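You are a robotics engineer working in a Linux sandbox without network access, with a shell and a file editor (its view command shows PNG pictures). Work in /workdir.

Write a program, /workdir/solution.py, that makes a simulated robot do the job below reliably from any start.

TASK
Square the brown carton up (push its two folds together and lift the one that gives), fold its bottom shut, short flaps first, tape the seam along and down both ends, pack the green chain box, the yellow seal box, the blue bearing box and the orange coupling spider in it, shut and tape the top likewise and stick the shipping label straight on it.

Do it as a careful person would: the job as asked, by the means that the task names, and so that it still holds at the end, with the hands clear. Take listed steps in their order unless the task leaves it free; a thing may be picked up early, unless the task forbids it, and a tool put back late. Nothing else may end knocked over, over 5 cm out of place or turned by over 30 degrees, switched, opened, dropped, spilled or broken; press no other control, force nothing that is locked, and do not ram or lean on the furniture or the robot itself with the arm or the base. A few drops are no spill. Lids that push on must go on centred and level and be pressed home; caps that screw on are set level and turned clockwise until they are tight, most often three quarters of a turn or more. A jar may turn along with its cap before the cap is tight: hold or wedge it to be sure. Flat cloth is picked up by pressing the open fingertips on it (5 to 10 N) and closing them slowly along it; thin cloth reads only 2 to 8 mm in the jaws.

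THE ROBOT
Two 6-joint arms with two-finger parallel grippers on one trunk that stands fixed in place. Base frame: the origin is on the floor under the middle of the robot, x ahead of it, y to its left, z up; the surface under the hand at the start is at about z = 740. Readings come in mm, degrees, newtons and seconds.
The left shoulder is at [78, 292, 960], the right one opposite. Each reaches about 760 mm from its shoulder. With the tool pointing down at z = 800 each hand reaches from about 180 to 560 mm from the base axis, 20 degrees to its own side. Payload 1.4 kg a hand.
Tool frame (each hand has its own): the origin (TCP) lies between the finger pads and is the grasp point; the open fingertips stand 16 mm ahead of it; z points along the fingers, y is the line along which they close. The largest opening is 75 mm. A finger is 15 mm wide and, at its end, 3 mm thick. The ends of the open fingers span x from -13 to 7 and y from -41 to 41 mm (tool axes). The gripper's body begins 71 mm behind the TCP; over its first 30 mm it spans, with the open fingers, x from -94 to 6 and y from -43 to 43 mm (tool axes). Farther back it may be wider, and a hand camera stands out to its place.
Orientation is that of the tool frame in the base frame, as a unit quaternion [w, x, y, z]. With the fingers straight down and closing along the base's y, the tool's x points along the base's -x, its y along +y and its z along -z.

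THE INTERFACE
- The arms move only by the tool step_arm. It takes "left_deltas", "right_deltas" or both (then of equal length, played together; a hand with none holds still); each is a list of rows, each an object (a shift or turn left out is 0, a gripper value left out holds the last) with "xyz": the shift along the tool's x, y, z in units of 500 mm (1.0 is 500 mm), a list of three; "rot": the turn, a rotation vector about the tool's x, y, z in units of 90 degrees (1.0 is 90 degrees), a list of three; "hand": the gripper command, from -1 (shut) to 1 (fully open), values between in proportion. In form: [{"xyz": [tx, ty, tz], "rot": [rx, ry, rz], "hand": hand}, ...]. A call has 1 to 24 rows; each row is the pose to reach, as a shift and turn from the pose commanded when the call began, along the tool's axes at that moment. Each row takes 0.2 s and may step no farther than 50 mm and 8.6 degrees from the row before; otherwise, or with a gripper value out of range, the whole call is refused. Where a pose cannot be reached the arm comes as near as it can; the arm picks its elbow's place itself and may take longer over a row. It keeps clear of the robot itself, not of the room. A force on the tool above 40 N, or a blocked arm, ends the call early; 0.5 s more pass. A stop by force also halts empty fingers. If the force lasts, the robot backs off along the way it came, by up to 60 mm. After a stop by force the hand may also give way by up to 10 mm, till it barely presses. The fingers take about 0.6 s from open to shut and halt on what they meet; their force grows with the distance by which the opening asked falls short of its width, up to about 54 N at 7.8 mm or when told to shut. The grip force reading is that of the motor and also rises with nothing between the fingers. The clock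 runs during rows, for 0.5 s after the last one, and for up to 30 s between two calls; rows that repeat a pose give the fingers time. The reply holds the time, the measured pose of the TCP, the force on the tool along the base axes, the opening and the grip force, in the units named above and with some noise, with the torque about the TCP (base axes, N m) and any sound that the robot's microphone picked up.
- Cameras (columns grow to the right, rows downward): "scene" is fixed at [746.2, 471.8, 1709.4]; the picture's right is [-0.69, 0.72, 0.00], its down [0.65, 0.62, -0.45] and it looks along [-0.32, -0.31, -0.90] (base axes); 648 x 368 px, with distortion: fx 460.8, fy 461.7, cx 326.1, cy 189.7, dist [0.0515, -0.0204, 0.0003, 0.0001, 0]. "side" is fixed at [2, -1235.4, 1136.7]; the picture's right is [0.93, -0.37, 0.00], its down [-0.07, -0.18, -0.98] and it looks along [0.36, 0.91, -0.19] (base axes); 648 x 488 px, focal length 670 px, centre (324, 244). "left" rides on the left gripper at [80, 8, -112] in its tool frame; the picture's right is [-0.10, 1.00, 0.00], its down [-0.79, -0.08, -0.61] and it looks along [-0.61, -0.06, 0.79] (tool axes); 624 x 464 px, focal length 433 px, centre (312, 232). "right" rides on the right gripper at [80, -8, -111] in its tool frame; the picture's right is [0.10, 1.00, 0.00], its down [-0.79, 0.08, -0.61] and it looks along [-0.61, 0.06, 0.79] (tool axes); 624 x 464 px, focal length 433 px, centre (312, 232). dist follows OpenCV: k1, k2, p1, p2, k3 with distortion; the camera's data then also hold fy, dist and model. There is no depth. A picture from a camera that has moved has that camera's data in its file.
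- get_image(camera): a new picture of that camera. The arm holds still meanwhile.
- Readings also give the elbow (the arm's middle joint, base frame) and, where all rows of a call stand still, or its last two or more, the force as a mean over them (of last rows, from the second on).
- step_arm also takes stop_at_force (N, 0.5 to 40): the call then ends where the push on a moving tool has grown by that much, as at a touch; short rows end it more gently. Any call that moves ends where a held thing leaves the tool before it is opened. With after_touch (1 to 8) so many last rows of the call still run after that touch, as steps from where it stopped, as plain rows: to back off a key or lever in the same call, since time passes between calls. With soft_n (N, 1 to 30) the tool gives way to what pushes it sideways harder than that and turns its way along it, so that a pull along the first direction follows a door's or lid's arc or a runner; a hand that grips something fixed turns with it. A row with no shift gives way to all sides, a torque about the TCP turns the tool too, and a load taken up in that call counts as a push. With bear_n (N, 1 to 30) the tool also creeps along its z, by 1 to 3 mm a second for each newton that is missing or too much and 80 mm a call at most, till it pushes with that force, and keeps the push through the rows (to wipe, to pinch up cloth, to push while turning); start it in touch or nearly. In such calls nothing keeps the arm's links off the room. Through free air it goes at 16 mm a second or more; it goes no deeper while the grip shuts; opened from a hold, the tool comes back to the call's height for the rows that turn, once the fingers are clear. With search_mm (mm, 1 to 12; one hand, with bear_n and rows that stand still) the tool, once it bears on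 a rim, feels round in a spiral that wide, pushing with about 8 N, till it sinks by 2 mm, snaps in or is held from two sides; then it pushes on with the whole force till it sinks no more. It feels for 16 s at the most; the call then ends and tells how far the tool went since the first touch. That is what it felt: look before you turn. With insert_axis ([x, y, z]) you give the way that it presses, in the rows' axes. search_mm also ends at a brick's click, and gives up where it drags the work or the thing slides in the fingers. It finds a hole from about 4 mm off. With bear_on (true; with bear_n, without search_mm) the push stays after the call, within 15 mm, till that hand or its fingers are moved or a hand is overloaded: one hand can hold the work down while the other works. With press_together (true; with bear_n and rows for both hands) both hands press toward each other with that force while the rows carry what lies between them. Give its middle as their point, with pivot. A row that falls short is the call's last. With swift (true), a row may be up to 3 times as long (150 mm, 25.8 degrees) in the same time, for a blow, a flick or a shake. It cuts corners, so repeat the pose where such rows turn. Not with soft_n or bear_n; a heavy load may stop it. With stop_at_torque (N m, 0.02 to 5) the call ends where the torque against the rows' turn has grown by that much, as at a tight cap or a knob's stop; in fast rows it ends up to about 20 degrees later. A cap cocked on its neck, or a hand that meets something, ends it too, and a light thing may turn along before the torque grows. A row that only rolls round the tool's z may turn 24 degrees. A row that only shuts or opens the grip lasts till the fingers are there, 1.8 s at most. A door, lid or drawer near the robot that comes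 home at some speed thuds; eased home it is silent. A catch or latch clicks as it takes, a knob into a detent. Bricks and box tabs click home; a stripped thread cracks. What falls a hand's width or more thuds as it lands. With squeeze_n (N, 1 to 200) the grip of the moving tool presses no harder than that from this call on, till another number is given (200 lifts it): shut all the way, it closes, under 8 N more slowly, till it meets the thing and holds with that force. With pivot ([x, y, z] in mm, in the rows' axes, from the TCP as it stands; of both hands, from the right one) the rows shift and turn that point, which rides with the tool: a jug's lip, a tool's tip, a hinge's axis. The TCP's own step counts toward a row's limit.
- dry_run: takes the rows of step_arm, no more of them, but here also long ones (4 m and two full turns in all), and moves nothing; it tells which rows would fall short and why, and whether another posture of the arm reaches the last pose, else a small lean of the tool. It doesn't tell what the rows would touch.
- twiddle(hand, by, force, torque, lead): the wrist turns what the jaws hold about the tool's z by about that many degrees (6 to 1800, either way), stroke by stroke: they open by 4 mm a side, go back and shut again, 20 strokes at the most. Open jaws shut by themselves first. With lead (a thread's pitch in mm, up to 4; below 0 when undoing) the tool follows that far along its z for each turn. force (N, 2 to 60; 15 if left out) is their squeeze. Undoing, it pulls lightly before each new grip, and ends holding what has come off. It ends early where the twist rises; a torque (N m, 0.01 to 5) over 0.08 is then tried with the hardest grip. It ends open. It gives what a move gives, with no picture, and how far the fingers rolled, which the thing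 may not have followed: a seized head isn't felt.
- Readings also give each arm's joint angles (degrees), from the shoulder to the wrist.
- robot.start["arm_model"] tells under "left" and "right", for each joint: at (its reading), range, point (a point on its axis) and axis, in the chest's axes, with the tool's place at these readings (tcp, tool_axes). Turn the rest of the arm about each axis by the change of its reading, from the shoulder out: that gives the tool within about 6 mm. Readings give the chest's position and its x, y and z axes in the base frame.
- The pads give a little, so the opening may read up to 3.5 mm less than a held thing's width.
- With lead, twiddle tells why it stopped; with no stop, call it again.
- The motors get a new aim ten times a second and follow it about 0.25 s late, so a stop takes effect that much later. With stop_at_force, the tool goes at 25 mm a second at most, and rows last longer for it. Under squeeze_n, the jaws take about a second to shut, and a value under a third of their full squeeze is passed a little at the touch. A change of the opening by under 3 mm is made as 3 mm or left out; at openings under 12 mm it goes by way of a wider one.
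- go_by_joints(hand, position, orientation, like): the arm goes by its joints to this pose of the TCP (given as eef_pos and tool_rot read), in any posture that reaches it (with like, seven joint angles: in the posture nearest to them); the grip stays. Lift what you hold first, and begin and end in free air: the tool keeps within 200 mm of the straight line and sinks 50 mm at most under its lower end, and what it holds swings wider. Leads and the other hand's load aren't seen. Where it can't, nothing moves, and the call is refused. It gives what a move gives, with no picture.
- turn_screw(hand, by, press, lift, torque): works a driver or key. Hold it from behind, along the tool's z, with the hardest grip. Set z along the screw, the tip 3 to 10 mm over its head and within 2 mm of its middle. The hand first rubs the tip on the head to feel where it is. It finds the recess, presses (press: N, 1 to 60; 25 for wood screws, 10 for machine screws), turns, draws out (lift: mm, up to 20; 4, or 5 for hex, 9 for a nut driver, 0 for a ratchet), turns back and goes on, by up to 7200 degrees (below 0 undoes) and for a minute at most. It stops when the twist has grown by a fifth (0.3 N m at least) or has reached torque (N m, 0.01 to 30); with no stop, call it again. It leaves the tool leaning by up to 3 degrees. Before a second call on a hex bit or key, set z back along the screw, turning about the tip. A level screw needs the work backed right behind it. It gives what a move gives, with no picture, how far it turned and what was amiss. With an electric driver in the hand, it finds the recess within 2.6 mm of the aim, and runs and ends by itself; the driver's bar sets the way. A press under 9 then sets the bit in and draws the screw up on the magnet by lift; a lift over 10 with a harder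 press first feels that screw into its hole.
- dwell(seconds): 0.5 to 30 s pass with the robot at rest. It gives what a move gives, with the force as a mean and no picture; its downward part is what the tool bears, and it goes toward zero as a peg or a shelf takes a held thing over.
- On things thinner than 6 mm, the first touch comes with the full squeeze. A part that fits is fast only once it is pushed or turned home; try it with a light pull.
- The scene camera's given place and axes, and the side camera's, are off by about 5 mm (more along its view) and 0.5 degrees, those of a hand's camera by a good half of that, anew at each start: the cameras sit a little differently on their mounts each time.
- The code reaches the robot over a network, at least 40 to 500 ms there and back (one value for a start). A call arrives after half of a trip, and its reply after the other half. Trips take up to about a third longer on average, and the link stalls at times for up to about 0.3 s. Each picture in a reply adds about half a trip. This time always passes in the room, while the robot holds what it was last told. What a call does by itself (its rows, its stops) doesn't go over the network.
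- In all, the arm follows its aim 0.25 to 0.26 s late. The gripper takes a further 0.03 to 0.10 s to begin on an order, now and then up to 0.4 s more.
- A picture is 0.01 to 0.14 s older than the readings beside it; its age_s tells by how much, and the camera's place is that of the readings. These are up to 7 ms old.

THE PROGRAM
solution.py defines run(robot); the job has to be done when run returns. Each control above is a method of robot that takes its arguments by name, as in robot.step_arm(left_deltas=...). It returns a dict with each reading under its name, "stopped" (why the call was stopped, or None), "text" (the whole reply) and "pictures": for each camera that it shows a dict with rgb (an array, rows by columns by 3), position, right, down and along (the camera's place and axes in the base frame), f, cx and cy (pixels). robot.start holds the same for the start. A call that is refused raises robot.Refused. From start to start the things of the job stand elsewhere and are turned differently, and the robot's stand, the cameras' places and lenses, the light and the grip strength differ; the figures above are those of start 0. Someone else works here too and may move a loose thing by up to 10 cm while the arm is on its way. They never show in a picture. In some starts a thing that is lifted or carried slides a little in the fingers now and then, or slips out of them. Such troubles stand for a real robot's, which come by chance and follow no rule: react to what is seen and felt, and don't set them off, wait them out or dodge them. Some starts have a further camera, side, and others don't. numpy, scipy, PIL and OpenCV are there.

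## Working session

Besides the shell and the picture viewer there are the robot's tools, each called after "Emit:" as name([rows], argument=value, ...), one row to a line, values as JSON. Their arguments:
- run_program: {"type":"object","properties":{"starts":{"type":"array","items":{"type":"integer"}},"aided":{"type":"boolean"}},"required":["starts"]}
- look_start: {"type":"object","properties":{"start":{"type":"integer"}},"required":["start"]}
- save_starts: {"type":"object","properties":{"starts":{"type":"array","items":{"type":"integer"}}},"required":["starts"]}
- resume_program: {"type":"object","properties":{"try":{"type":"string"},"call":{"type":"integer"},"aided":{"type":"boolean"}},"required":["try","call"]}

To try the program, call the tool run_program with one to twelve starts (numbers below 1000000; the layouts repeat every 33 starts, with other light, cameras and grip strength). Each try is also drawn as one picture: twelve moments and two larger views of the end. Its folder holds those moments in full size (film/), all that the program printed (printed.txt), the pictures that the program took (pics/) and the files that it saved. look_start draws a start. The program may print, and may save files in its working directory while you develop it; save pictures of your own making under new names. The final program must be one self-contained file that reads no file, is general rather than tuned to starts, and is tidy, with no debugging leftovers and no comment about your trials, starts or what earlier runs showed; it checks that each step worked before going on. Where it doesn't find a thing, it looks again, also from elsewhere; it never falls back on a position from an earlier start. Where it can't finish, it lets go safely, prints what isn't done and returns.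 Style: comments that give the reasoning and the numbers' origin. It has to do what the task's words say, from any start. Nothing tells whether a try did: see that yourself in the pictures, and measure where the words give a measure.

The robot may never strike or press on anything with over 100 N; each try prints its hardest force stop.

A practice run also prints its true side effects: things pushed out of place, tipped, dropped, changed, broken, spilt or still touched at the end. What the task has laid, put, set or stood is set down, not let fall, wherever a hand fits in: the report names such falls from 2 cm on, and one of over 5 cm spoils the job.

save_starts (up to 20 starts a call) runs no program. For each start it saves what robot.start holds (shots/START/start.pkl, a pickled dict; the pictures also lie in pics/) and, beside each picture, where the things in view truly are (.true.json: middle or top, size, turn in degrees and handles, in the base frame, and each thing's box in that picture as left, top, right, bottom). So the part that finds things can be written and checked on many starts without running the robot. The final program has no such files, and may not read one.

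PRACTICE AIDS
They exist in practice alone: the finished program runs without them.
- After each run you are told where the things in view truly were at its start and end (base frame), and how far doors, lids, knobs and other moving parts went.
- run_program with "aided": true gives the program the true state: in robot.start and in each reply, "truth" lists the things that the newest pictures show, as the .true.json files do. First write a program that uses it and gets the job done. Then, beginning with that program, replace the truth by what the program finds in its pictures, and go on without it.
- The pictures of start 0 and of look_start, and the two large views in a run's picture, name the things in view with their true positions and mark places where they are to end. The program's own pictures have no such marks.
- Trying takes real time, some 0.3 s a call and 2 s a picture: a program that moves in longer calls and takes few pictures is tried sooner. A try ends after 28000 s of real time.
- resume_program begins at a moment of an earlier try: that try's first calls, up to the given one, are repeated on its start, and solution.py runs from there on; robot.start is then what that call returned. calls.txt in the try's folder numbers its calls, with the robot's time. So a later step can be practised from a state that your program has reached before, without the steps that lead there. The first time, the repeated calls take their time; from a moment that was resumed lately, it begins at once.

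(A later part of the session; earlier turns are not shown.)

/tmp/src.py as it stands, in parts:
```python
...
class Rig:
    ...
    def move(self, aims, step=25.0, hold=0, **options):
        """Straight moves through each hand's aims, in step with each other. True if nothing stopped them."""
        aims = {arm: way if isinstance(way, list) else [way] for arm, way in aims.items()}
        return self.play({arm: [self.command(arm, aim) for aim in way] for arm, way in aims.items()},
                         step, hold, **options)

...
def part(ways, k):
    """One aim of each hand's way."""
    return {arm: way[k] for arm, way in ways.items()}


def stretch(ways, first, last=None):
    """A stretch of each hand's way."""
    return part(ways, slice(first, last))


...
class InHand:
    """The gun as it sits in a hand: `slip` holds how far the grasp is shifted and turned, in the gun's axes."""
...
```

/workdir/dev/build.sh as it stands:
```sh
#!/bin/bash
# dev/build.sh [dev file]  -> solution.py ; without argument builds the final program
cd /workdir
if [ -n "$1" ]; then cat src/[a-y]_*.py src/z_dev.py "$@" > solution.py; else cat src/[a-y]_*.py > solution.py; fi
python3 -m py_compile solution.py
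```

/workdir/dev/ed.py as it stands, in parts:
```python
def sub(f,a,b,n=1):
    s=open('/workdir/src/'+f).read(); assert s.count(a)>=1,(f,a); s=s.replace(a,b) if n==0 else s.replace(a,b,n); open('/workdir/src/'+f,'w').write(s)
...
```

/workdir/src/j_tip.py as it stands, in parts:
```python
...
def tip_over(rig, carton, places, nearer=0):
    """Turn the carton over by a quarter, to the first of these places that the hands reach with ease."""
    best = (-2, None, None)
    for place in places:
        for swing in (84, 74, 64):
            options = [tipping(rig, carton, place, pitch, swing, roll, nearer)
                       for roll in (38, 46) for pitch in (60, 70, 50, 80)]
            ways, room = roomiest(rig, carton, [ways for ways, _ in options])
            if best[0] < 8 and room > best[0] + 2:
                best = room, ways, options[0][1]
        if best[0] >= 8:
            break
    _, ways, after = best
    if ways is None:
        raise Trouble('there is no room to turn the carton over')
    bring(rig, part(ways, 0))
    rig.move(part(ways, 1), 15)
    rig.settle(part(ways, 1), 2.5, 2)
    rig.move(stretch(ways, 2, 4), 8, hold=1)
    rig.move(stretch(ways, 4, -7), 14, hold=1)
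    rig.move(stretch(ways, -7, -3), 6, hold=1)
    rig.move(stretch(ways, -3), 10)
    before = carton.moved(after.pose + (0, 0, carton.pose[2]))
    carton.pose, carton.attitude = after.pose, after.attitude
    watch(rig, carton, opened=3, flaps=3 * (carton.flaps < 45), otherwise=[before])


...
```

View /tmp/m.png

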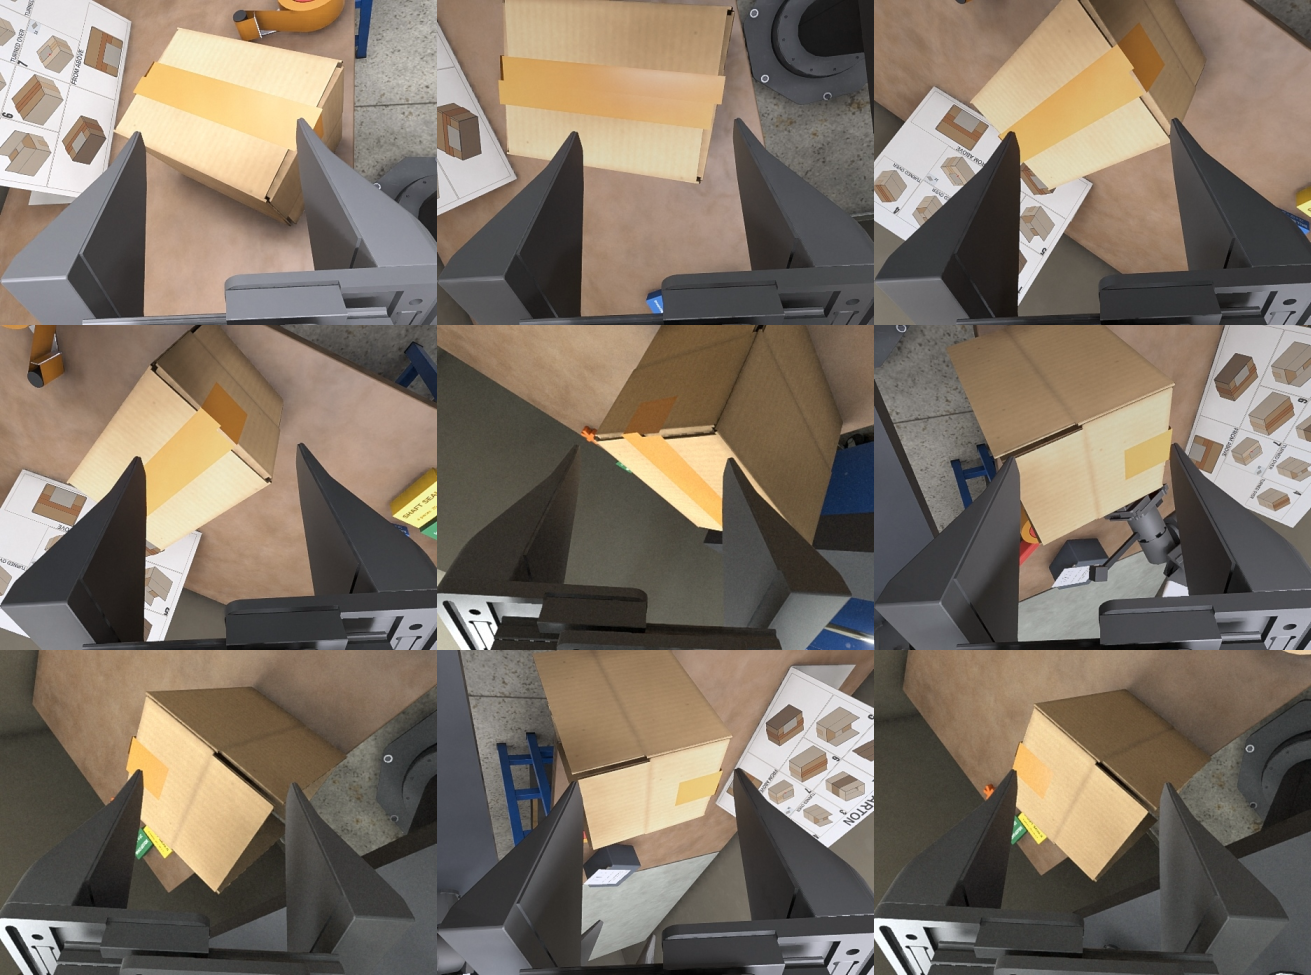

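```bash
cd /workdir; cat src/a_base.py src/h_carton.py src/o_job.py
```

```text
"""Erect a flat carton, tape its bottom, pack it, tape its top and label it.

The arms' readings are off by some degrees, so both arms are first calibrated on pictures of the flat carton. From
then on everything is found with the hand cameras, by fitting block models to the edges in their pictures. The joints
are soft: a push is made by commanding the hand beyond its aim by as much as the joints will give. The carton is
worked on at one spot that both hands reach, and is looked at after every step; JOB, at the end, lists the steps.

Lengths are in mm, angles in degrees, forces in N, all in the robot's base frame.
"""
import math
from itertools import islice

import cv2
import numpy as np
from scipy.optimize import least_squares
from scipy.spatial.transform import Rotation

X, Y, Z = np.eye(3)
TABLE = 740.0


class Trouble(Exception):
    """A step did not work and could not be made to."""


class Slipped(Trouble):
    """A held thing has left the fingers."""


# ------------------------------------------------------------------------------------------------------------- geometry

def vec(*numbers):
    return np.array(numbers, float)


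def unit(v):
    v = np.asarray(v, float)
    return v / np.linalg.norm(v, axis=-1, keepdims=True)


def norm(v):
    return np.linalg.norm(v, axis=-1)


def sin(degrees):
    return np.sin(np.radians(degrees))


def cos(degrees):
    return np.cos(np.radians(degrees))


def wrap(degrees, period=360):
    return (degrees + period / 2) % period - period / 2


def heading(degrees):
    return vec(cos(degrees), sin(degrees), 0)


def bearing(v):
    return math.degrees(math.atan2(v[1], v[0]))


def turn(rotvec):
    """Matrix of a rotation vector given in degrees."""
    return Rotation.from_rotvec(np.radians(rotvec)).as_matrix()


def rotvec(R):
    return np.degrees(Rotation.from_matrix(R).as_rotvec())


def frame(z, x=None, y=None):
    """Axes (as columns) with this z and with x or y as near to the given one as can be."""
    z = unit(z)
    if x is None:
        x = np.cross(y, z)
    x = unit(x - z * (x @ z))
    return np.column_stack([x, np.cross(z, x), z])


class Box:
    """An obstacle: middle, half sizes and axes."""

    def __init__(self, middle, half, axes=np.eye(3)):
        self.middle, self.half, self.axes = vec(*middle), vec(*half), axes

    def distance(self, points):
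        d = np.abs((points - self.middle) @ self.axes) - self.half
        return norm(np.maximum(d, 0)) + np.minimum(d.max(-1), 0)


# -------------------------------------------------------------------------------------- watching and sliding the carton

SEAM = 160.0     # the seam's heading for taping: the one at which the right wrist reaches the whole stroke


def match(shots, carton, span, swing, opened, flaps):
    """A copy of the carton fitted to the shots, and the share of its edges that they show."""
    seen = carton.moved(carton.pose)
    for shot in shots:
        shot.wobble[:] = 0
    search(shots, seen, span, range(-swing, swing + 1, 3), 3 + span / 70, 12)
    unknowns = [(seen.pose, vec(8, 8, 4)), (seen.opened, opened), (seen.flaps, flaps)]
    unknowns += [(shot.wobble, WOBBLE) for shot in shots]
    share = fit(shots, seen, unknowns, (16, 12, 8, 5, 3, 3))
    for k in np.flatnonzero(np.broadcast_to(flaps, 8) > 10):
        sweep(shots, seen, seen.flaps, k, np.arange(0, 110, 2.5))
        share = fit(shots, seen, unknowns, (5, 3))
    return share, seen


def watch(rig, carton, opened=0.0, flaps=0.0, otherwise=()):
    """Measure the carton's pose with the free hands' cameras, and with it its squareness and flaps, given these
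    spreads. If it is not seen at once, it is sought farther afield, and also lying as one of `otherwise`."""
    fits = []
    for span, swing, distance, enough in ((24, 9, (300, 430), 0.55), (130, 36, (380, 500), 0.55),
                                          (220, 90, (420, 560), 0.45)):
        shots = [look(rig, arm, carton.points(), distance, 40) for arm in rig.arms if not len(arm.load)]
        fits += [match(shots, guess, span, swing, opened, flaps) for guess in [carton, *otherwise * (span > 24)]]
        share, seen = max(fits, key=lambda found: found[0])
        if share > enough:
            vars(carton).update(vars(seen))
            return
    raise Trouble('the carton is not seen as it should be')


def roomiest(rig, carton, options):
    """The hands' ways with the most room, each hand's taken from any of the options, and that room.
    15 degrees or mm are as good as more, and then the earlier option wins."""
    def room(ways):
        return min(15, *rig.room(ways, [carton]))

    own = [sorted(({arm: ways[arm]} for ways in options), key=room, reverse=True)[:3] for arm in options[0]]
    best = max(({**a, **b} for a in own[0] for b in own[-1]) if len(own) > 1 else own[0], key=room)
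    return best, room(best)


def best_ways(rig, carton, options):
    """The roomiest ways. The balls round the hands are generous, so an overlap of 2 mm is still free."""
    ways, room = roomiest(rig, carton, options)
    if room < -2:
        raise Trouble('there is no room to work on the carton')
    return ways


def bring(rig, aims):
    """Bring both hands to their aims through free air, in whichever order is free."""
    order = sorted(aims, key=lambda arm: rig.clearance(rig.other(arm), rig.other(arm).q,
                                                       partner=arm.ik(aims[arm].p, aims[arm].R)[0]), reverse=True)
    first, second = order[0], rig.other(order[0])
    if second not in aims or rig.clearance(second, second.q, partner=first.ik(aims[first].p, aims[first].R)[0]) < 15:
        rig.go(second, REST)
    for arm in order:
        rig.go(arm, aims[arm])


def part(ways, k):
    """One aim of each hand's way."""
    return {arm: way[k] for arm, way in ways.items()}


def stretch(ways, first, last=None):
    """A stretch of each hand's way."""
    return part(ways, slice(first, last))


def on_bench(point, R, height):
    """Where the shut fingertips are when their lowest corner is so high above the bench at this point."""
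    return vec(*point[:2], TABLE + height + np.abs(R[2, :2]) @ (6, 3))


def touch_bench(rig):
    """Lower both hands till each feels the bench: the calibration leaves its height uncertain by some 6 mm."""
    rig.shift({arm: -3 * Z for arm in rig.arms}, 3, hold=1)
    free = {arm: arm.force[2] for arm in rig.arms}
    for _ in range(8):
        shifts = {arm: -2.5 * Z for arm in rig.arms if arm.force[2] < free[arm] + 3}
        if shifts:
            rig.shift(shifts, 2.5, hold=1)


def sliding(rig, carton, goal, across, pitch):
    """Ways to slide the flat or the shut carton between the fingertips, set on it along the heading `across`."""
    lengthwise, ways = abs(wrap(across - carton.pose[2], 180)) < 45, {}
    if carton.opened[0] < 45:
        half, level, roll, force = (LONG + SHORT) / 2 if lengthwise else HINGE[LONG] + FLAP, 1, 22, 3
    else:
        half, level, roll, force = SHORT / 2 + BOARD + 3, 62, 32, 6
    for arm in rig.arms:
        def aim(share, off, height, push=0):
            pose = carton.pose + (goal - carton.pose) * share
            line = across + pose[2] - carton.pose[2]
            out, R = heading(line) * arm.side, tool(line + 90, -pitch, roll * arm.side)
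            return at_tip(on_bench(pose[:2] + out[:2] * (half + off), R, level + height), R, 0, -out * push)

        ways[arm] = ([aim(0, 16, 50), aim(0, 16, 11), aim(0, 14, 0), aim(0, 0, 0, force)]
                     + [aim(share, 0, 0, force) for share in np.linspace(0, 1, 7)[1:]]
                     + [aim(1, 14, 1), aim(1, 20, 70)])
    return ways


def skim(rig, aims):
    """Trim both hands so that at these aims they are just off the bench: fingertips pushed along it dig in."""
    touch_bench(rig)
    floors = {arm: arm.tip[2] for arm in aims}
    for arm, aim in aims.items():
        rig.correct(arm, Z * (floors[arm] + 1 - aim.tip[2]))
    for _ in range(5):
        low = [arm for arm in aims if arm.tip[2] < floors[arm] + 1.3]
        for arm in low:
            rig.correct(arm, Z)
        if low:
            rig.move(aims, 6)


def slide(rig, carton, goal, *headings):
    """Slide the flat or the shut carton to a pose, held along the first of these headings that has room."""
    choices = [[sliding(rig, carton, goal, across, pitch) for pitch in (0, 12, -12, 24, -24, 36, 46)]
               for across in headings]
    ways = best_ways(rig, carton, max(choices, key=lambda options: min(4, roomiest(rig, carton, options)[1])))
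    bring(rig, part(ways, 0))
    rig.move(part(ways, 1), 15)
    rig.settle(part(ways, 1))
    if carton.opened[0] < 45:
        skim(rig, part(ways, 2))
    # A hand that is borne up has come down on the carton instead of beside it.
    beside = rig.move(stretch(ways, 2, 4), 6, hold=1) and max(arm.force[2] for arm in ways) < 14
    # Where the bench is higher than reckoned, the fingertips catch on it: the slide then ends and is begun anew.
    if beside and rig.move(stretch(ways, 4, -2), 14, hold=1, stop_at_force=20):
        rig.move(stretch(ways, -2), 12)
        carton.pose = goal
    else:
        rig.relax(*ways)
        rig.shift({arm: 70 * Z + unit((arm.tip - carton.middle) * (1, 1, 0)) * 20 for arm in ways}, 10)
    watch(rig, carton)


def flat_goals(rig, carton):
    """Where the flat carton goes, step by step: it is turned by 45 degrees at a time, and only where its corners
    (219 mm from its middle) miss the card (420 mm behind the bench's edge)."""
    spot, yaw = rig.bench.spot, -90 + wrap(carton.pose[2] + 90)
    x, y = np.clip(420, rig.bench.front + 80, rig.bench.front + 188), spot[1] + 40
    turns = [vec(x, y, yaw), vec(x, y, (yaw - 90) / 2)] if abs(yaw + 90) > 40 else []
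    return turns + [vec(spot[0], y, -90)]


def clear_the_way(rig, carton):
    """Move the gun and the goods out of the reach of the carton and of the hands that work on it."""
    spot = rig.bench.spot
    # Where the hands work, and where the standing carton will bar the left arm's way.
    keep_off = [Box(spot + (-20, 40, 0), (175, 305, 100)), Box(spot + (280, 45, 0), (150, 125, 100))]
    poses = [carton.pose] + flat_goals(rig, carton)
    # The flat carton's half sizes, 180 by 125, with room for the fingers where they will hold it.
    swept = (245, 145, 100) if len(poses) == 2 else (205, 190, 100)
    for a, b in zip(poses, poses[1:]):
        for pose in np.linspace(a, a + (b - a) * (1, 1, 0) + (0, 0, wrap(b[2] - a[2])), 4):
            keep_off.append(Box((*pose[:2], TABLE), swept, turn(Z * pose[2])))
    gun, goods = rig.gun, [thing for thing in rig.things if thing.name in GOODS]
    if in_the_way(gun, keep_off):
        set_aside(rig, rig.right, gun, carrying_grasps(), keep_off, [TAPING_GRASP], carrying_grasps()[:8])
    rig.go(rig.right, REST, 75)
    for good in sorted(goods, key=lambda good: norm(good.point() - rig.left.base)):
        if in_the_way(good, keep_off):
            set_aside(rig, rig.left, good, good_grasps(good), keep_off, good_grasps(good, [15], [0]),
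                      good_grasps(good, [-30, -15, 0], [0]))


def slide_flat(rig, carton):
    """Bring the flat carton to the work spot, its folds to the sides and its bottom flaps toward the robot."""
    watch(rig, carton)
    for _ in range(6):
        goals = flat_goals(rig, carton)
        goal = goals[0] if len(goals) == 1 or norm(goals[0][:2] - carton.pose[:2]) > 30 else goals[1]
        spin = wrap(goal[2] - carton.pose[2])
        if len(goals) == 1 and norm(goal[:2] - carton.pose[:2]) < 18 and abs(spin) < 6:
            return
        spin = np.clip(spin, -50, 50)
        across = 90 + wrap(carton.pose[2] + spin / 2, 90) - spin / 2
        slide(rig, carton, vec(*goal[:2], carton.pose[2] + spin), across, across - 90 * np.sign(across + spin / 2 - 90))
    raise Trouble('the flat carton could not be slid to the work spot')


# -------------------------------------------------------------------------------------------------------------- the job

def put_gun_back(rig, carton):
    """Return the gun to where it first lay, or as near to it as the carton leaves room."""
    arm, gun = rig.right, rig.gun
    rig.go(rig.left, REST)
    grasps = carrying_grasps()
    homes = gun.home + vec(*((x, y, 0) for y in (0, -15, -30) for x in (0, -15, 15)))
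    rooms = np.array([np.minimum(ease(rig, arm, gun, homes, grasp), 6) for grasp in grasps])
    best = rooms.max(0).argmax()
    grasps = [grasp for grasp, room in zip(grasps, rooms[:, best]) if room > rooms.max() - 4]
    for _ in range(6):
        find(rig, arm, gun)
        if norm(gun.pose[:2] - gun.home[:2]) < 40 and abs(wrap(gun.pose[2] - gun.home[2])) < 15:
            return
        both = usable(rig, arm, gun, grasps)
        if not both:
            set_aside(rig, arm, gun, carrying_grasps(), [], grasps)
        elif pick(rig, arm, gun, both[0]):
            put(rig, arm, homes[best])
    raise Trouble('the tape gun could not be put back')


def closing(end):
    """The steps that shut and tape the end which is up."""
    return [(f'turn the carton for its {end} short flaps', lambda rig, carton: turn_to(rig, carton, 90)),
            (f'fold the {end} short flaps', fold_short_flaps),
            (f'turn the carton for its {end} long flaps', lambda rig, carton: turn_to(rig, carton, SEAM)),
            (f'fold the {end} long flaps', fold_long_flaps),
            (f'tape the {end} seam', tape_seam)]


JOB = [('clear the work spot', clear_the_way),
       ('slide the flat carton to it', slide_flat),
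       ('square the carton up', square_up),
       ('stand it bottom up', lambda rig, carton: stand(rig, carton, 1)),
       *closing('bottom'),
       ('stand it on its bottom', lambda rig, carton: stand(rig, carton, -1)),
       ('pack the goods', pack),
       *closing('top'),
       ('turn the carton for the label', turn_for_label),
       ('stick the label on', stick_label),
       ('put the tape gun back', put_gun_back)]


def withdraw(rig):
    """Lift both hands off the work, set down what they carry where it was taken, and bring them to rest."""
    rig.relax(*rig.arms)
    for arm in rig.arms:
        try:
            rig.shift({arm: Z * np.clip(RIM + 40 - arm.tip[2], 0, 160)}, 12)
            if arm.held:
                put(rig, arm, arm.held.pose.copy())
        except (Trouble, rig.robot.Refused) as trouble:
            print(f'While letting go: {trouble}.')
    for arm in rig.arms:
        try:
            rig.go(arm, REST)
        except (Trouble, rig.robot.Refused) as trouble:
            print(f'While letting go: {trouble}.')


def take_stock(rig, carton):
    """Look at everything anew."""
    shots = [shot for arm in rig.arms if not len(arm.load) for shot in overview(rig, arm)]
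    for thing in rig.things[1:]:
        thing.locate(shots, BENCH, vacant(rig, BENCH, thing) & (norm(BENCH.xy - thing.pose[:2]) < 150))
    loose = (carton.axes[2, 2] ** 2 > 0.5) * (carton.flaps != 90)
    watch(rig, carton, opened=3, flaps=upper_flaps(carton, 12, 12) * loose)


def attempt(rig, step):
    """Do a step. Each one starts from what is seen, so after trouble it can be begun anew."""
    for tries_left in (2, 1, 0):
        try:
            if tries_left < 2:
                withdraw(rig)
                take_stock(rig, rig.carton)
            return step(rig, rig.carton)
        except (Trouble, rig.robot.Refused) as trouble:
            if not tries_left:
                raise
            print(f'Trying again: {trouble}.')


def run(robot):
    rig, to_do = Rig(robot), list(JOB)
    try:
        survey(rig)
        while to_do:
            attempt(rig, to_do[0][1])
            to_do.pop(0)
    except Exception as trouble:    # whatever ends the job early, the hands must still let go
        print(f'Stopped: {trouble}. Not done: ' + '; '.join(name for name, _ in to_do) + '.')
    withdraw(rig)
    for doubt in rig.doubts:
        print(f'Not confirmed: {doubt}.')
```

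```bash
cd /workdir; cat src/l_tape.py; cat dev/ed.py
```

```text
# --------------------------------------------------------------------------------------------------------------- taping

DOWN = 50.0     # how far the tape goes down the end walls; the card shows about 45 mm


class InHand:
    """The gun as it sits in a hand: `slip` holds how far the grasp is shifted and turned, in the gun's axes."""

    def __init__(self, arm, planned):
        self.arm, self.planned, self.slip = arm, planned, np.zeros(6)
        self.beside = []

    @property
    def grasp(self):
        return Grasp(self.planned.p + self.slip[:3], turn(self.slip[3:]) @ self.planned.R)

    def point(self, local):
        (p, R), grasp = self.arm.pose, self.grasp
        return p + (local - grasp.p) @ grasp.R @ R.T

    def blocks(self):
        axes = self.arm.pose[1] @ self.grasp.R.T
        return self.beside + [(self.point(middle - Z * TABLE), axes @ own, half)
                              for middle, own, half in Thing('tape gun').blocks()]

    def sits_well(self, rig):
        """Find the grasp's shift from the roll's rims, 54 and 38 mm in radius, in the holding hand's own picture.
        False if the gun has slid so far that the fingers, which overlap its handle by 33 mm, may lose it."""
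        shot, spokes = snap(rig, self.arm), vec(*map(heading, range(130, 231, 5)))
        shifts, total, count = np.mgrid[-24:25, -6:7:1.5, -16:37].reshape(3, -1).T, 0, 4
        for radius in (54, 38.2):
            inner, outer = (project(shot.camera, self.point(spokes * (radius + off) + Z * 52 - shifts[:, None]))[0]
                            for off in (-0.8, 0.8))
            seen = lookup(shot.clear, inner)
            total += (np.sqrt(norm(shot.sample(shot.soft, outer) - shot.sample(shot.soft, inner))) * seen).sum(1)
            count += seen.sum(1)
        self.slip[:3] += shifts[np.argmax(total / count)]
        self.arm.grasp = self.grasp
        return norm(self.slip[:3]) < 13

    def measure(self, rig, carton, sides):
        """Measure it against the carton, with both in the other hand's pictures: the tape sticks only within about
        10 mm of the seam, and the two arms together err as much. False if it is not made out."""
        gun = [self.point(vec(x, y, 29)) for x, y in ((108, -60), (100, -40), (55, -30), (0, -55), (0, 55))]
        top = patch(carton.middle + Z * HINGE[LONG], (LONG / 2, SHORT / 2), carton.lengthwise(0), 3)
        points, shots = np.vstack([gun * 2, top]), []
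        for side in sides:
            shots.append(look(rig, rig.other(self.arm), points, (330, 440), 32, side, unlike=shots))
        cameras = [(shot.wobble, 4 * WOBBLE) for shot in shots] + [(carton.flaps, upper_flaps(carton, 3, 0))]
        fit(shots, carton, cameras, (24, 16, 10, 6, 4))
        self.beside, before, slip = [], self.slip.copy(), [(self.slip, vec(8, 8, 8, 0.7, 4, 1.5))]
        share = fit(shots, self, slip, (12, 8, 5, 3), 5.0)
        self.beside = carton.blocks()
        if min(share, fit(shots, self, slip + cameras[:-1], (4, 3, 3), 5.0)) > 0.4:
            return True
        self.slip[:] = before
        return False


def round_the_spot(rig):
    """What the standing carton and the fingers at it need of the bench."""
    return [Box(rig.bench.spot, (170, 190, 100))]


def take_gun(rig, gun):
    """Pick the gun up for taping, after laying it elsewhere if that grasp cannot be made where it lies."""
    for _ in range(5):
        try:
            if not usable(rig, rig.right, gun, [TAPING_GRASP]):
                set_aside(rig, rig.right, gun, carrying_grasps(), round_the_spot(rig), [TAPING_GRASP])
            if pick(rig, rig.right, gun, TAPING_GRASP):
                return InHand(rig.right, TAPING_GRASP)
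        except Slipped as trouble:
            print(f'Trying again: {trouble}.')
            recover(rig, rig.right, gun)
    raise Trouble('the tape gun could not be picked up')


def park_gun(rig, gun):
    _, pose = plan_move(rig, rig.right, gun, [TAPING_GRASP], round_the_spot(rig), carrying_grasps()[:8:2])
    put(rig, rig.right, gun.pose.copy() if pose is None else pose)


class Stroke:
    """The gun's way over the carton. Places are those of the roller's axis: `u` along the seam from its middle,
    `z` above the carton's top. The gun leans toward where it goes; `push` acts that way and `press` downward."""

    END = LONG / 2 + BOARD + ROLLER_RADIUS

    def __init__(self, rig, carton, held):
        self.rig, self.carton, self.held = rig, carton, held
        self.seam = carton.lengthwise(SEAM)
        self.along, self.top = heading(self.seam), carton.middle + Z * (HINGE[LONG] + BOARD)

    def aim(self, u, z, lean, push=0, press=0):
        axes = frame(np.cross(Z, self.along), x=-Z * cos(lean) - self.along * sin(lean))
        force = self.along * push - Z * press
        # The pads let the roller give way by 1.7 mm a newton, which the readings do not show.
        roller = self.top + self.along * u + Z * z + axes[:, 1] * 1.7 * (force @ axes[:, 1])
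        aim = self.held.grasp.aim(roller - axes @ ROLLER, axes)
        aim.pushes = [(roller, force), (roller - axes @ (ROLLER + (20, 10, -29)), Z * GUN_WEIGHT)]
        return aim

    def roll(self, *stages, step=5, steer=0.6):
        """Go through the stages and trim out the roller's error across its push (sideways by the share `steer`).
        Returns how far it has gone beyond the last one along the push."""
        arm = self.rig.right
        if not self.rig.move({arm: [self.aim(*stage) for stage in stages]}, step, hold=1):
            raise Trouble('the tape gun was stopped')
        roller, force = self.aim(*stages[-1]).pushes[0]
        error, way = roller - self.held.point(ROLLER), force / max(norm(force), 0.01)
        aside = heading(self.seam - 90)
        trim = 0.6 * (error - way * (error @ way)) + (steer - 0.6) * aside * (error @ aside)
        self.rig.correct(arm, np.clip(trim, -5, 5))
        return -error @ way

    def hold(self, u, aside, tools, opening, touch):
        """Press the flaps down with the left hand at a point of the top, from the height at which it will `touch`
        them; their springs take about 15 N. Returns its aim there."""
        rig, arm = self.rig, self.rig.left
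        point = self.top + self.along * u + heading(self.seam - 90) * aside
        ways = best_ways(rig, self.carton, [
            {arm: [at_tip(point + Z * up, tool(self.seam, -pitch, roll), opening, -Z * force)
                   for up, force in ((touch + 45, 0), (touch + 22, 0), (touch, 0), (touch * 0.7, 6), (0, 17))]}
            for pitch, roll in tools])
        rig.go(arm, ways[arm][0])
        rig.move(part(ways, 1), 12)
        rig.settle(part(ways, 1), 2.0, 2)
        rig.move(stretch(ways, 2, 5), 7, hold=2)
        # A carton that stands on its flaps sways with the hand, and is led back.
        sway = np.clip(point - arm.tip, -10, 10) * (1, 1, 0) * (self.carton.axes[2, 2] > 0)
        rig.correct(arm, sway + Z * np.clip((arm.force[2] - 20) / 3, -3, 5))
        rig.move(part(ways, 4), 4, hold=1)
        return ways[arm][4]

    def let_go(self, hold):
        """Take the left hand off, away from the gun that leans over it."""
        tip = hold.pushes[0][0]
        way = [at_tip(tip + self.along * u + Z * up, hold.R) for u, up in ((4, 10), (35, 24), (60, 55))]
        self.rig.move({self.rig.left: way}, 10)

    def asides(self):
        """Go on as before, then to either side of that, then as before again; and listen from now on."""
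        self.rig.heard.clear()
        for shift in (0, -8, 16, -8):
            self.top = self.top + heading(self.seam - 90) * shift
            yield

    def up_the_wall(self):
        """Start the tape low on the far end wall, and bring it up and over the edge."""
        radius = ROLLER_RADIUS
        self.roll((-self.END - 25, -DOWN, 12), step=12)
        # The wall is up to 10 mm from where it is reckoned. The tape is heard ripping off the roll once it sticks;
        # a roller that is held back by 5 mm without that sound stands beside the middle.
        for _ in self.asides():
            self.roll((-self.END - 14, -DOWN, 12))
            for u in vec(-3, 1, 5, 9, 13, 17) - self.END:
                if self.roll((u, -DOWN, 12, 3.5)) < -5 or self.rig.hears('rip'):
                    break
            if self.rig.hears('rip'):
                break
        u += 2
        self.roll((u, -DOWN / 2, 12, 3.5), step=4)
        # The roller would leap over the edge and leave a gap, so it is lifted over it and set down just behind it.
        edge = u + radius + np.clip(self.roll((u, -4, 12, 3.5), step=4) / 2, -6, 6)
        self.roll((u, 4, 12, 1.5), (u - 4, radius + 6, 12), (edge + 8, radius + 8, 12), step=4)
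        for _ in range(4):
            self.top -= Z * self.roll((edge + 8, radius, 12, 0, 3.5), step=3, steer=0.2) / 2
            if (self.held.point(ROLLER) - self.top) @ self.along < edge + 11:
                break

    def along_the_top(self, *places):
        """Roll along the seam, following the top's height."""
        for u, lean in places:
            self.top -= Z * self.roll((u, ROLLER_RADIUS, lean, 0, 4))

    def down_the_wall(self):
        """Roll on till the roller drops over the near edge, and then down that wall. Returns its `u` there."""
        for u in np.arange(-20, 20, 4) + self.END:
            if self.roll((u, ROLLER_RADIUS, 48, 0, 4), step=4, steer=0.1) > 9:
                break
        else:
            raise Trouble('the roller does not find the edge')
        # Pushed at the wall, the leaning gun rides up by some 10 mm, and must not get back on the edge.
        for _ in self.asides():
            u = self.END - 3
            self.roll((u + 5, -18, 48), step=4)
            for z, push in ((-18, 2.5), (-20, 3.5), (-DOWN * 0.7, 3.5), (-DOWN, 3.5)):
                u -= self.roll((u, z, 48, -push), step=4)
            # There is a rip for every 20 mm that are laid.
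            if self.rig.hears('rip') > 1:
                break
        return u

    def cut(self, u):
        """Tip the gun toward the wall till its blade, 25 mm ahead of the roller, parts the tape."""
        for lean in range(44, 19, -4):
            self.rig.heard.clear()
            self.roll((u - ROLLER_RADIUS + max(ROLLER_RADIUS, 25 * cos(lean) - 11 * sin(lean)), -DOWN, lean, -2))
            if self.rig.hears('snap'):
                break
        self.roll((self.END + 30, -30, 30))
        self.roll((self.END + 40, 60, 25), step=15)

    def run(self):
        """One strip, from the far wall to the near one. The left hand holds both flaps shut till the tape does,
        and then keeps the carton from sliding."""
        rig, ready = self.rig, (-self.END - 25, 40, 12)
        self.roll(ready)
        self.roll(ready)
        for sides in ((5, -35), (-10, -50)):
            if self.held.measure(rig, self.carton, self.seam + vec(*sides)):
                break
        # The fingers, 62 mm apart, meet the sloping flaps 44 mm from their hinges.
        slope = 90 - self.carton.flaps[upper_flaps(self.carton, 1, 0) > 0].mean()
        hold = self.hold(80, 0, [(35, 0), (45, 0), (25, 0)], 62, min(44 * sin(slope) / cos(slope), 48))
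        # Standing on its flaps, the carton yields to that hand by some 4 mm.
        self.top -= heading(self.seam - 90) * 4 * (self.carton.axes[2, 2] > 0)
        self.up_the_wall()
        self.along_the_top((-75, 14), (-48, 14))
        self.let_go(hold)
        hold = self.hold(-10, 58, [(pitch, roll) for pitch in (25, 35, 15) for roll in (24, 32)], 0, 0)
        self.along_the_top((-20, 15), (10, 22), (38, 32), (65, 41), (88, 48))
        self.cut(self.down_the_wall())
        self.let_go(hold)


def bring_gun(rig, carton):
    """Carry the gun to where its stroke begins. If it has slid in the fingers by then, lay it down and take it anew."""
    for _ in range(4):
        stroke = Stroke(rig, carton, take_gun(rig, rig.gun))
        rig.go(rig.right, stroke.aim(-Stroke.END - 40, 50, 12))
        if stroke.held.sits_well(rig):
            return stroke
        print('Trying again: the tape gun slid in the fingers.')
        park_gun(rig, rig.gun)
    raise Trouble('the tape gun does not stay in the fingers')


def shows_tape(rig, arm, carton, points, out):
    """Whether the strip covers these points of the face that looks `out`. It is redder and yellower than the card
    beside it by 0.7 to 1.6, but gloss can hide that from one side."""
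    across, shots = heading(carton.lengthwise(SEAM) + 90), []
    while len(points) and len(shots) < 4:
        # The strip is 48 mm wide, and the seam's own crack shows through its middle.
        places = points[:, None] + across * vec(-16, -12, -8, 8, 12, 16, -50, -42, -34, 34, 42, 50)[:, None]
        shot = look(rig, arm, np.vstack([*places[:, [6, 11]], carton.middle + Z * 50]), (260, 400),
                    50 if out is Z else 15, facing=out, unlike=shots)
        fit([shot], carton, [(shot.wobble, 3 * WOBBLE)], (10, 6, 4))
        pixels = project(shot.camera, places.reshape(-1, 3))[0].reshape(len(points), -1, 2)
        warmth = shot.sample(shot.tones, pixels)[..., 1:].sum(-1)
        taped = (np.median(warmth[:, :6], 1) - np.median(warmth[:, 6:], 1) > 0.3) & lookup(shot.clear, pixels).all(1)
        points, shots = points[~taped], shots + [shot]
    return not len(points)


def bare_stretches(rig, carton):
    """Those of the seam and the end walls under it that lack tape."""
    along, top = heading(carton.lengthwise(SEAM)), carton.middle + Z * (HINGE[LONG] + BOARD)
    stretches = {'seam': (rig.left, Z, top + np.linspace(-96, 96, 25)[:, None] * along)}
    for name, arm, out in (('near end', rig.left, along), ('far end', rig.right, -along)):
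        stretches[name] = arm, out, top + out * (LONG / 2 + BOARD) - np.linspace(12, 36, 5)[:, None] * Z
    return [name for name, (arm, out, points) in stretches.items() if not shows_tape(rig, arm, carton, points, out)]


def tape_seam(rig, carton):
    """Tape the upper seam and look at the strip; if a stretch is bare, lay another over it."""
    longs = upper_flaps(carton, 1, 0) > 0
    for _ in range(3):
        rig.go(rig.left, REST)
        bring_gun(rig, carton).run()
        park_gun(rig, rig.gun)
        carton.flaps[longs] = 90
        watch(rig, carton)
        bare = bare_stretches(rig, carton)
        if not bare:
            break
        if 'seam' in bare:
            watch(rig, carton, flaps=12 * longs)
    if carton.flaps[longs].max() < 80:
        raise Trouble('the tape does not hold the flaps')
    carton.flaps[upper_flaps(carton, 1, 1) > 0] = 90
    rig.doubts += [f'tape on the {name} at the {"bottom" if carton.axes[2, 2] > 0 else "top"}' for name in bare]
def sub(f,a,b,n=1):
    s=open('/workdir/src/'+f).read(); assert s.count(a)>=1,(f,a); s=s.replace(a,b) if n==0 else s.replace(a,b,n); open('/workdir/src/'+f,'w').write(s)
def cut(f,a,b,new):
    """replace from the start of a up to the start of b (b None: the end)"""
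    s=open('/workdir/src/'+f).read(); i=s.index(a); j=len(s) if b is None else s.index(b,i); open('/workdir/src/'+f,'w').write(s[:i]+new+s[j:])
```

```bash
cd /workdir/dev; python3 - <<'E'
from ed import *
sub('j_tip.py',"""    rig.move(stretch(ways, -3), 10)
""","""    # Hands that are stopped at the walls would drag the carton along as they leave.
    if not rig.move(stretch(ways, -3), 10):
        rig.move(part(ways, -1), 10)
""")
E
cat > /workdir/dev/f_regrip.py <<'E'
FROM='088_start213/k8'; UNTIL=10
_sw2=InHand.sits_well; _n=[0]
def sw2(s,rig):
    r=_sw2(s,rig); _n[0]+=1
    return r and _n[0]>1
InHand.sits_well=sw2
E
cd /workdir; dev/build.sh dev/all.py dev/f_regrip.py; grep MARK runs/088_start213/log.txt | sed -n 9p
```

```text
MARK k8 242 t=485 real=420
```

Emit:
resume_program(try="088_start213", call=242)

```text
start 213: the program ran to its end; ended at 783 s after 134 calls; force stops 0; side effects: none; picture: runs/089_start213/film.png
truly, at the start (base frame, mm): brown carton middle [465.0, 120.0, 742.0], turned -90.0 degrees; green chain box middle [552.0, 482.0, 752.0], turned -63.0 degrees; brown carton inside top [420.0, 120.0, 818.0], turned -90.0 degrees; yellow seal box middle [413.0, 514.0, 755.0], turned 1.0 degrees; blue bearing box middle [391.0, 333.0, 750.0], turned -109.0 degrees; orange coupling spider middle [615.0, 246.0, 749.0], turned 126.0 degrees; shipping label middle [545.0, -370.0, 815.0], turned -90.0 degrees; brown carton back bottom flap middle [376.0, -30.0, 751.0], turned to 0.0 degrees (shut 90.0, open 0.0); brown carton right bottom flap middle [380.0, -60.0, 744.0], turned to -0.0 degrees (shut 90.0, open 0.0); brown carton left bottom flap middle [380.0, 150.0, 748.0], turned to 0.0 degrees (shut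 90.0, open 0.0); brown carton front bottom flap middle [376.0, 120.0, 742.0], turned to 0.0 degrees (shut 90.0, open 0.0); brown carton back wall middle [465.0, -30.0, 751.0], turned to 178.0 degrees (shut 90.0, open 0.0); brown carton left wall middle [465.0, 150.0, 748.0], turned to 2.0 degrees (shut 90.0, open 0.0); brown carton right wall middle [465.0, -60.0, 744.0], turned to 2.0 degrees (shut 90.0, open 0.0); brown carton left top flap middle [550.0, 150.0, 748.0], turned to 0.0 degrees (shut 90.0, open 0.0); brown carton back top flap middle [554.0, -30.0, 751.0], turned to 0.0 degrees (shut 90.0, open 0.0)
truly, at the end (base frame, mm): brown carton middle [423.0, -59.0, 792.0], turned 179.0 degrees; green chain box middle [552.0, 482.0, 752.0], turned -63.0 degrees; brown carton inside top [425.0, 18.0, 748.0], turned 179.0 degrees; yellow seal box middle [413.0, 514.0, 755.0], turned 1.0 degrees; blue bearing box middle [394.0, 402.0, 750.0], turned -150.0 degrees; orange coupling spider middle [589.0, 386.0, 749.0], turned 74.0 degrees; shipping label middle [545.0, -370.0, 815.0], turned -90.0 degrees
truly, parts that move: brown carton back bottom flap turns from 90 (shut) to 0 (open) degrees: 0 at the start, 0 to 90.3 on the way, 90.3 at the end; brown carton right bottom flap turns from 90 (shut) to 0 (open) degrees: -0 at the start, -0 to 156.4 on the way, 90 at the end; brown carton left bottom flap turns from 90 (shut) to 0 (open) degrees: 0 at the start, 0 to 156.8 on the way, 90 at the end; brown carton front bottom flap turns from 90 (shut) to 0 (open) degrees: 0 at the start, -0.4 to 90.3 on the way, 90.2 at the end; brown carton back wall turns from 90 (shut) to 0 (open) degrees: 178 at the start, 45 to 178 on the way, 92.6 at the end; brown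 carton left wall turns from 90 (shut) to 0 (open) degrees: 2 at the start, 2 to 135 on the way, 87.4 at the end; brown carton right wall turns from 90 (shut) to 0 (open) degrees: 2 at the start, 2 to 135 on the way, 87.4 at the end; brown carton left top flap turns from 90 (shut) to 0 (open) degrees: 0 at the start, 0 to 0 on the way, 0 at the end
Trying again: the tape gun slid in the fingers.
```

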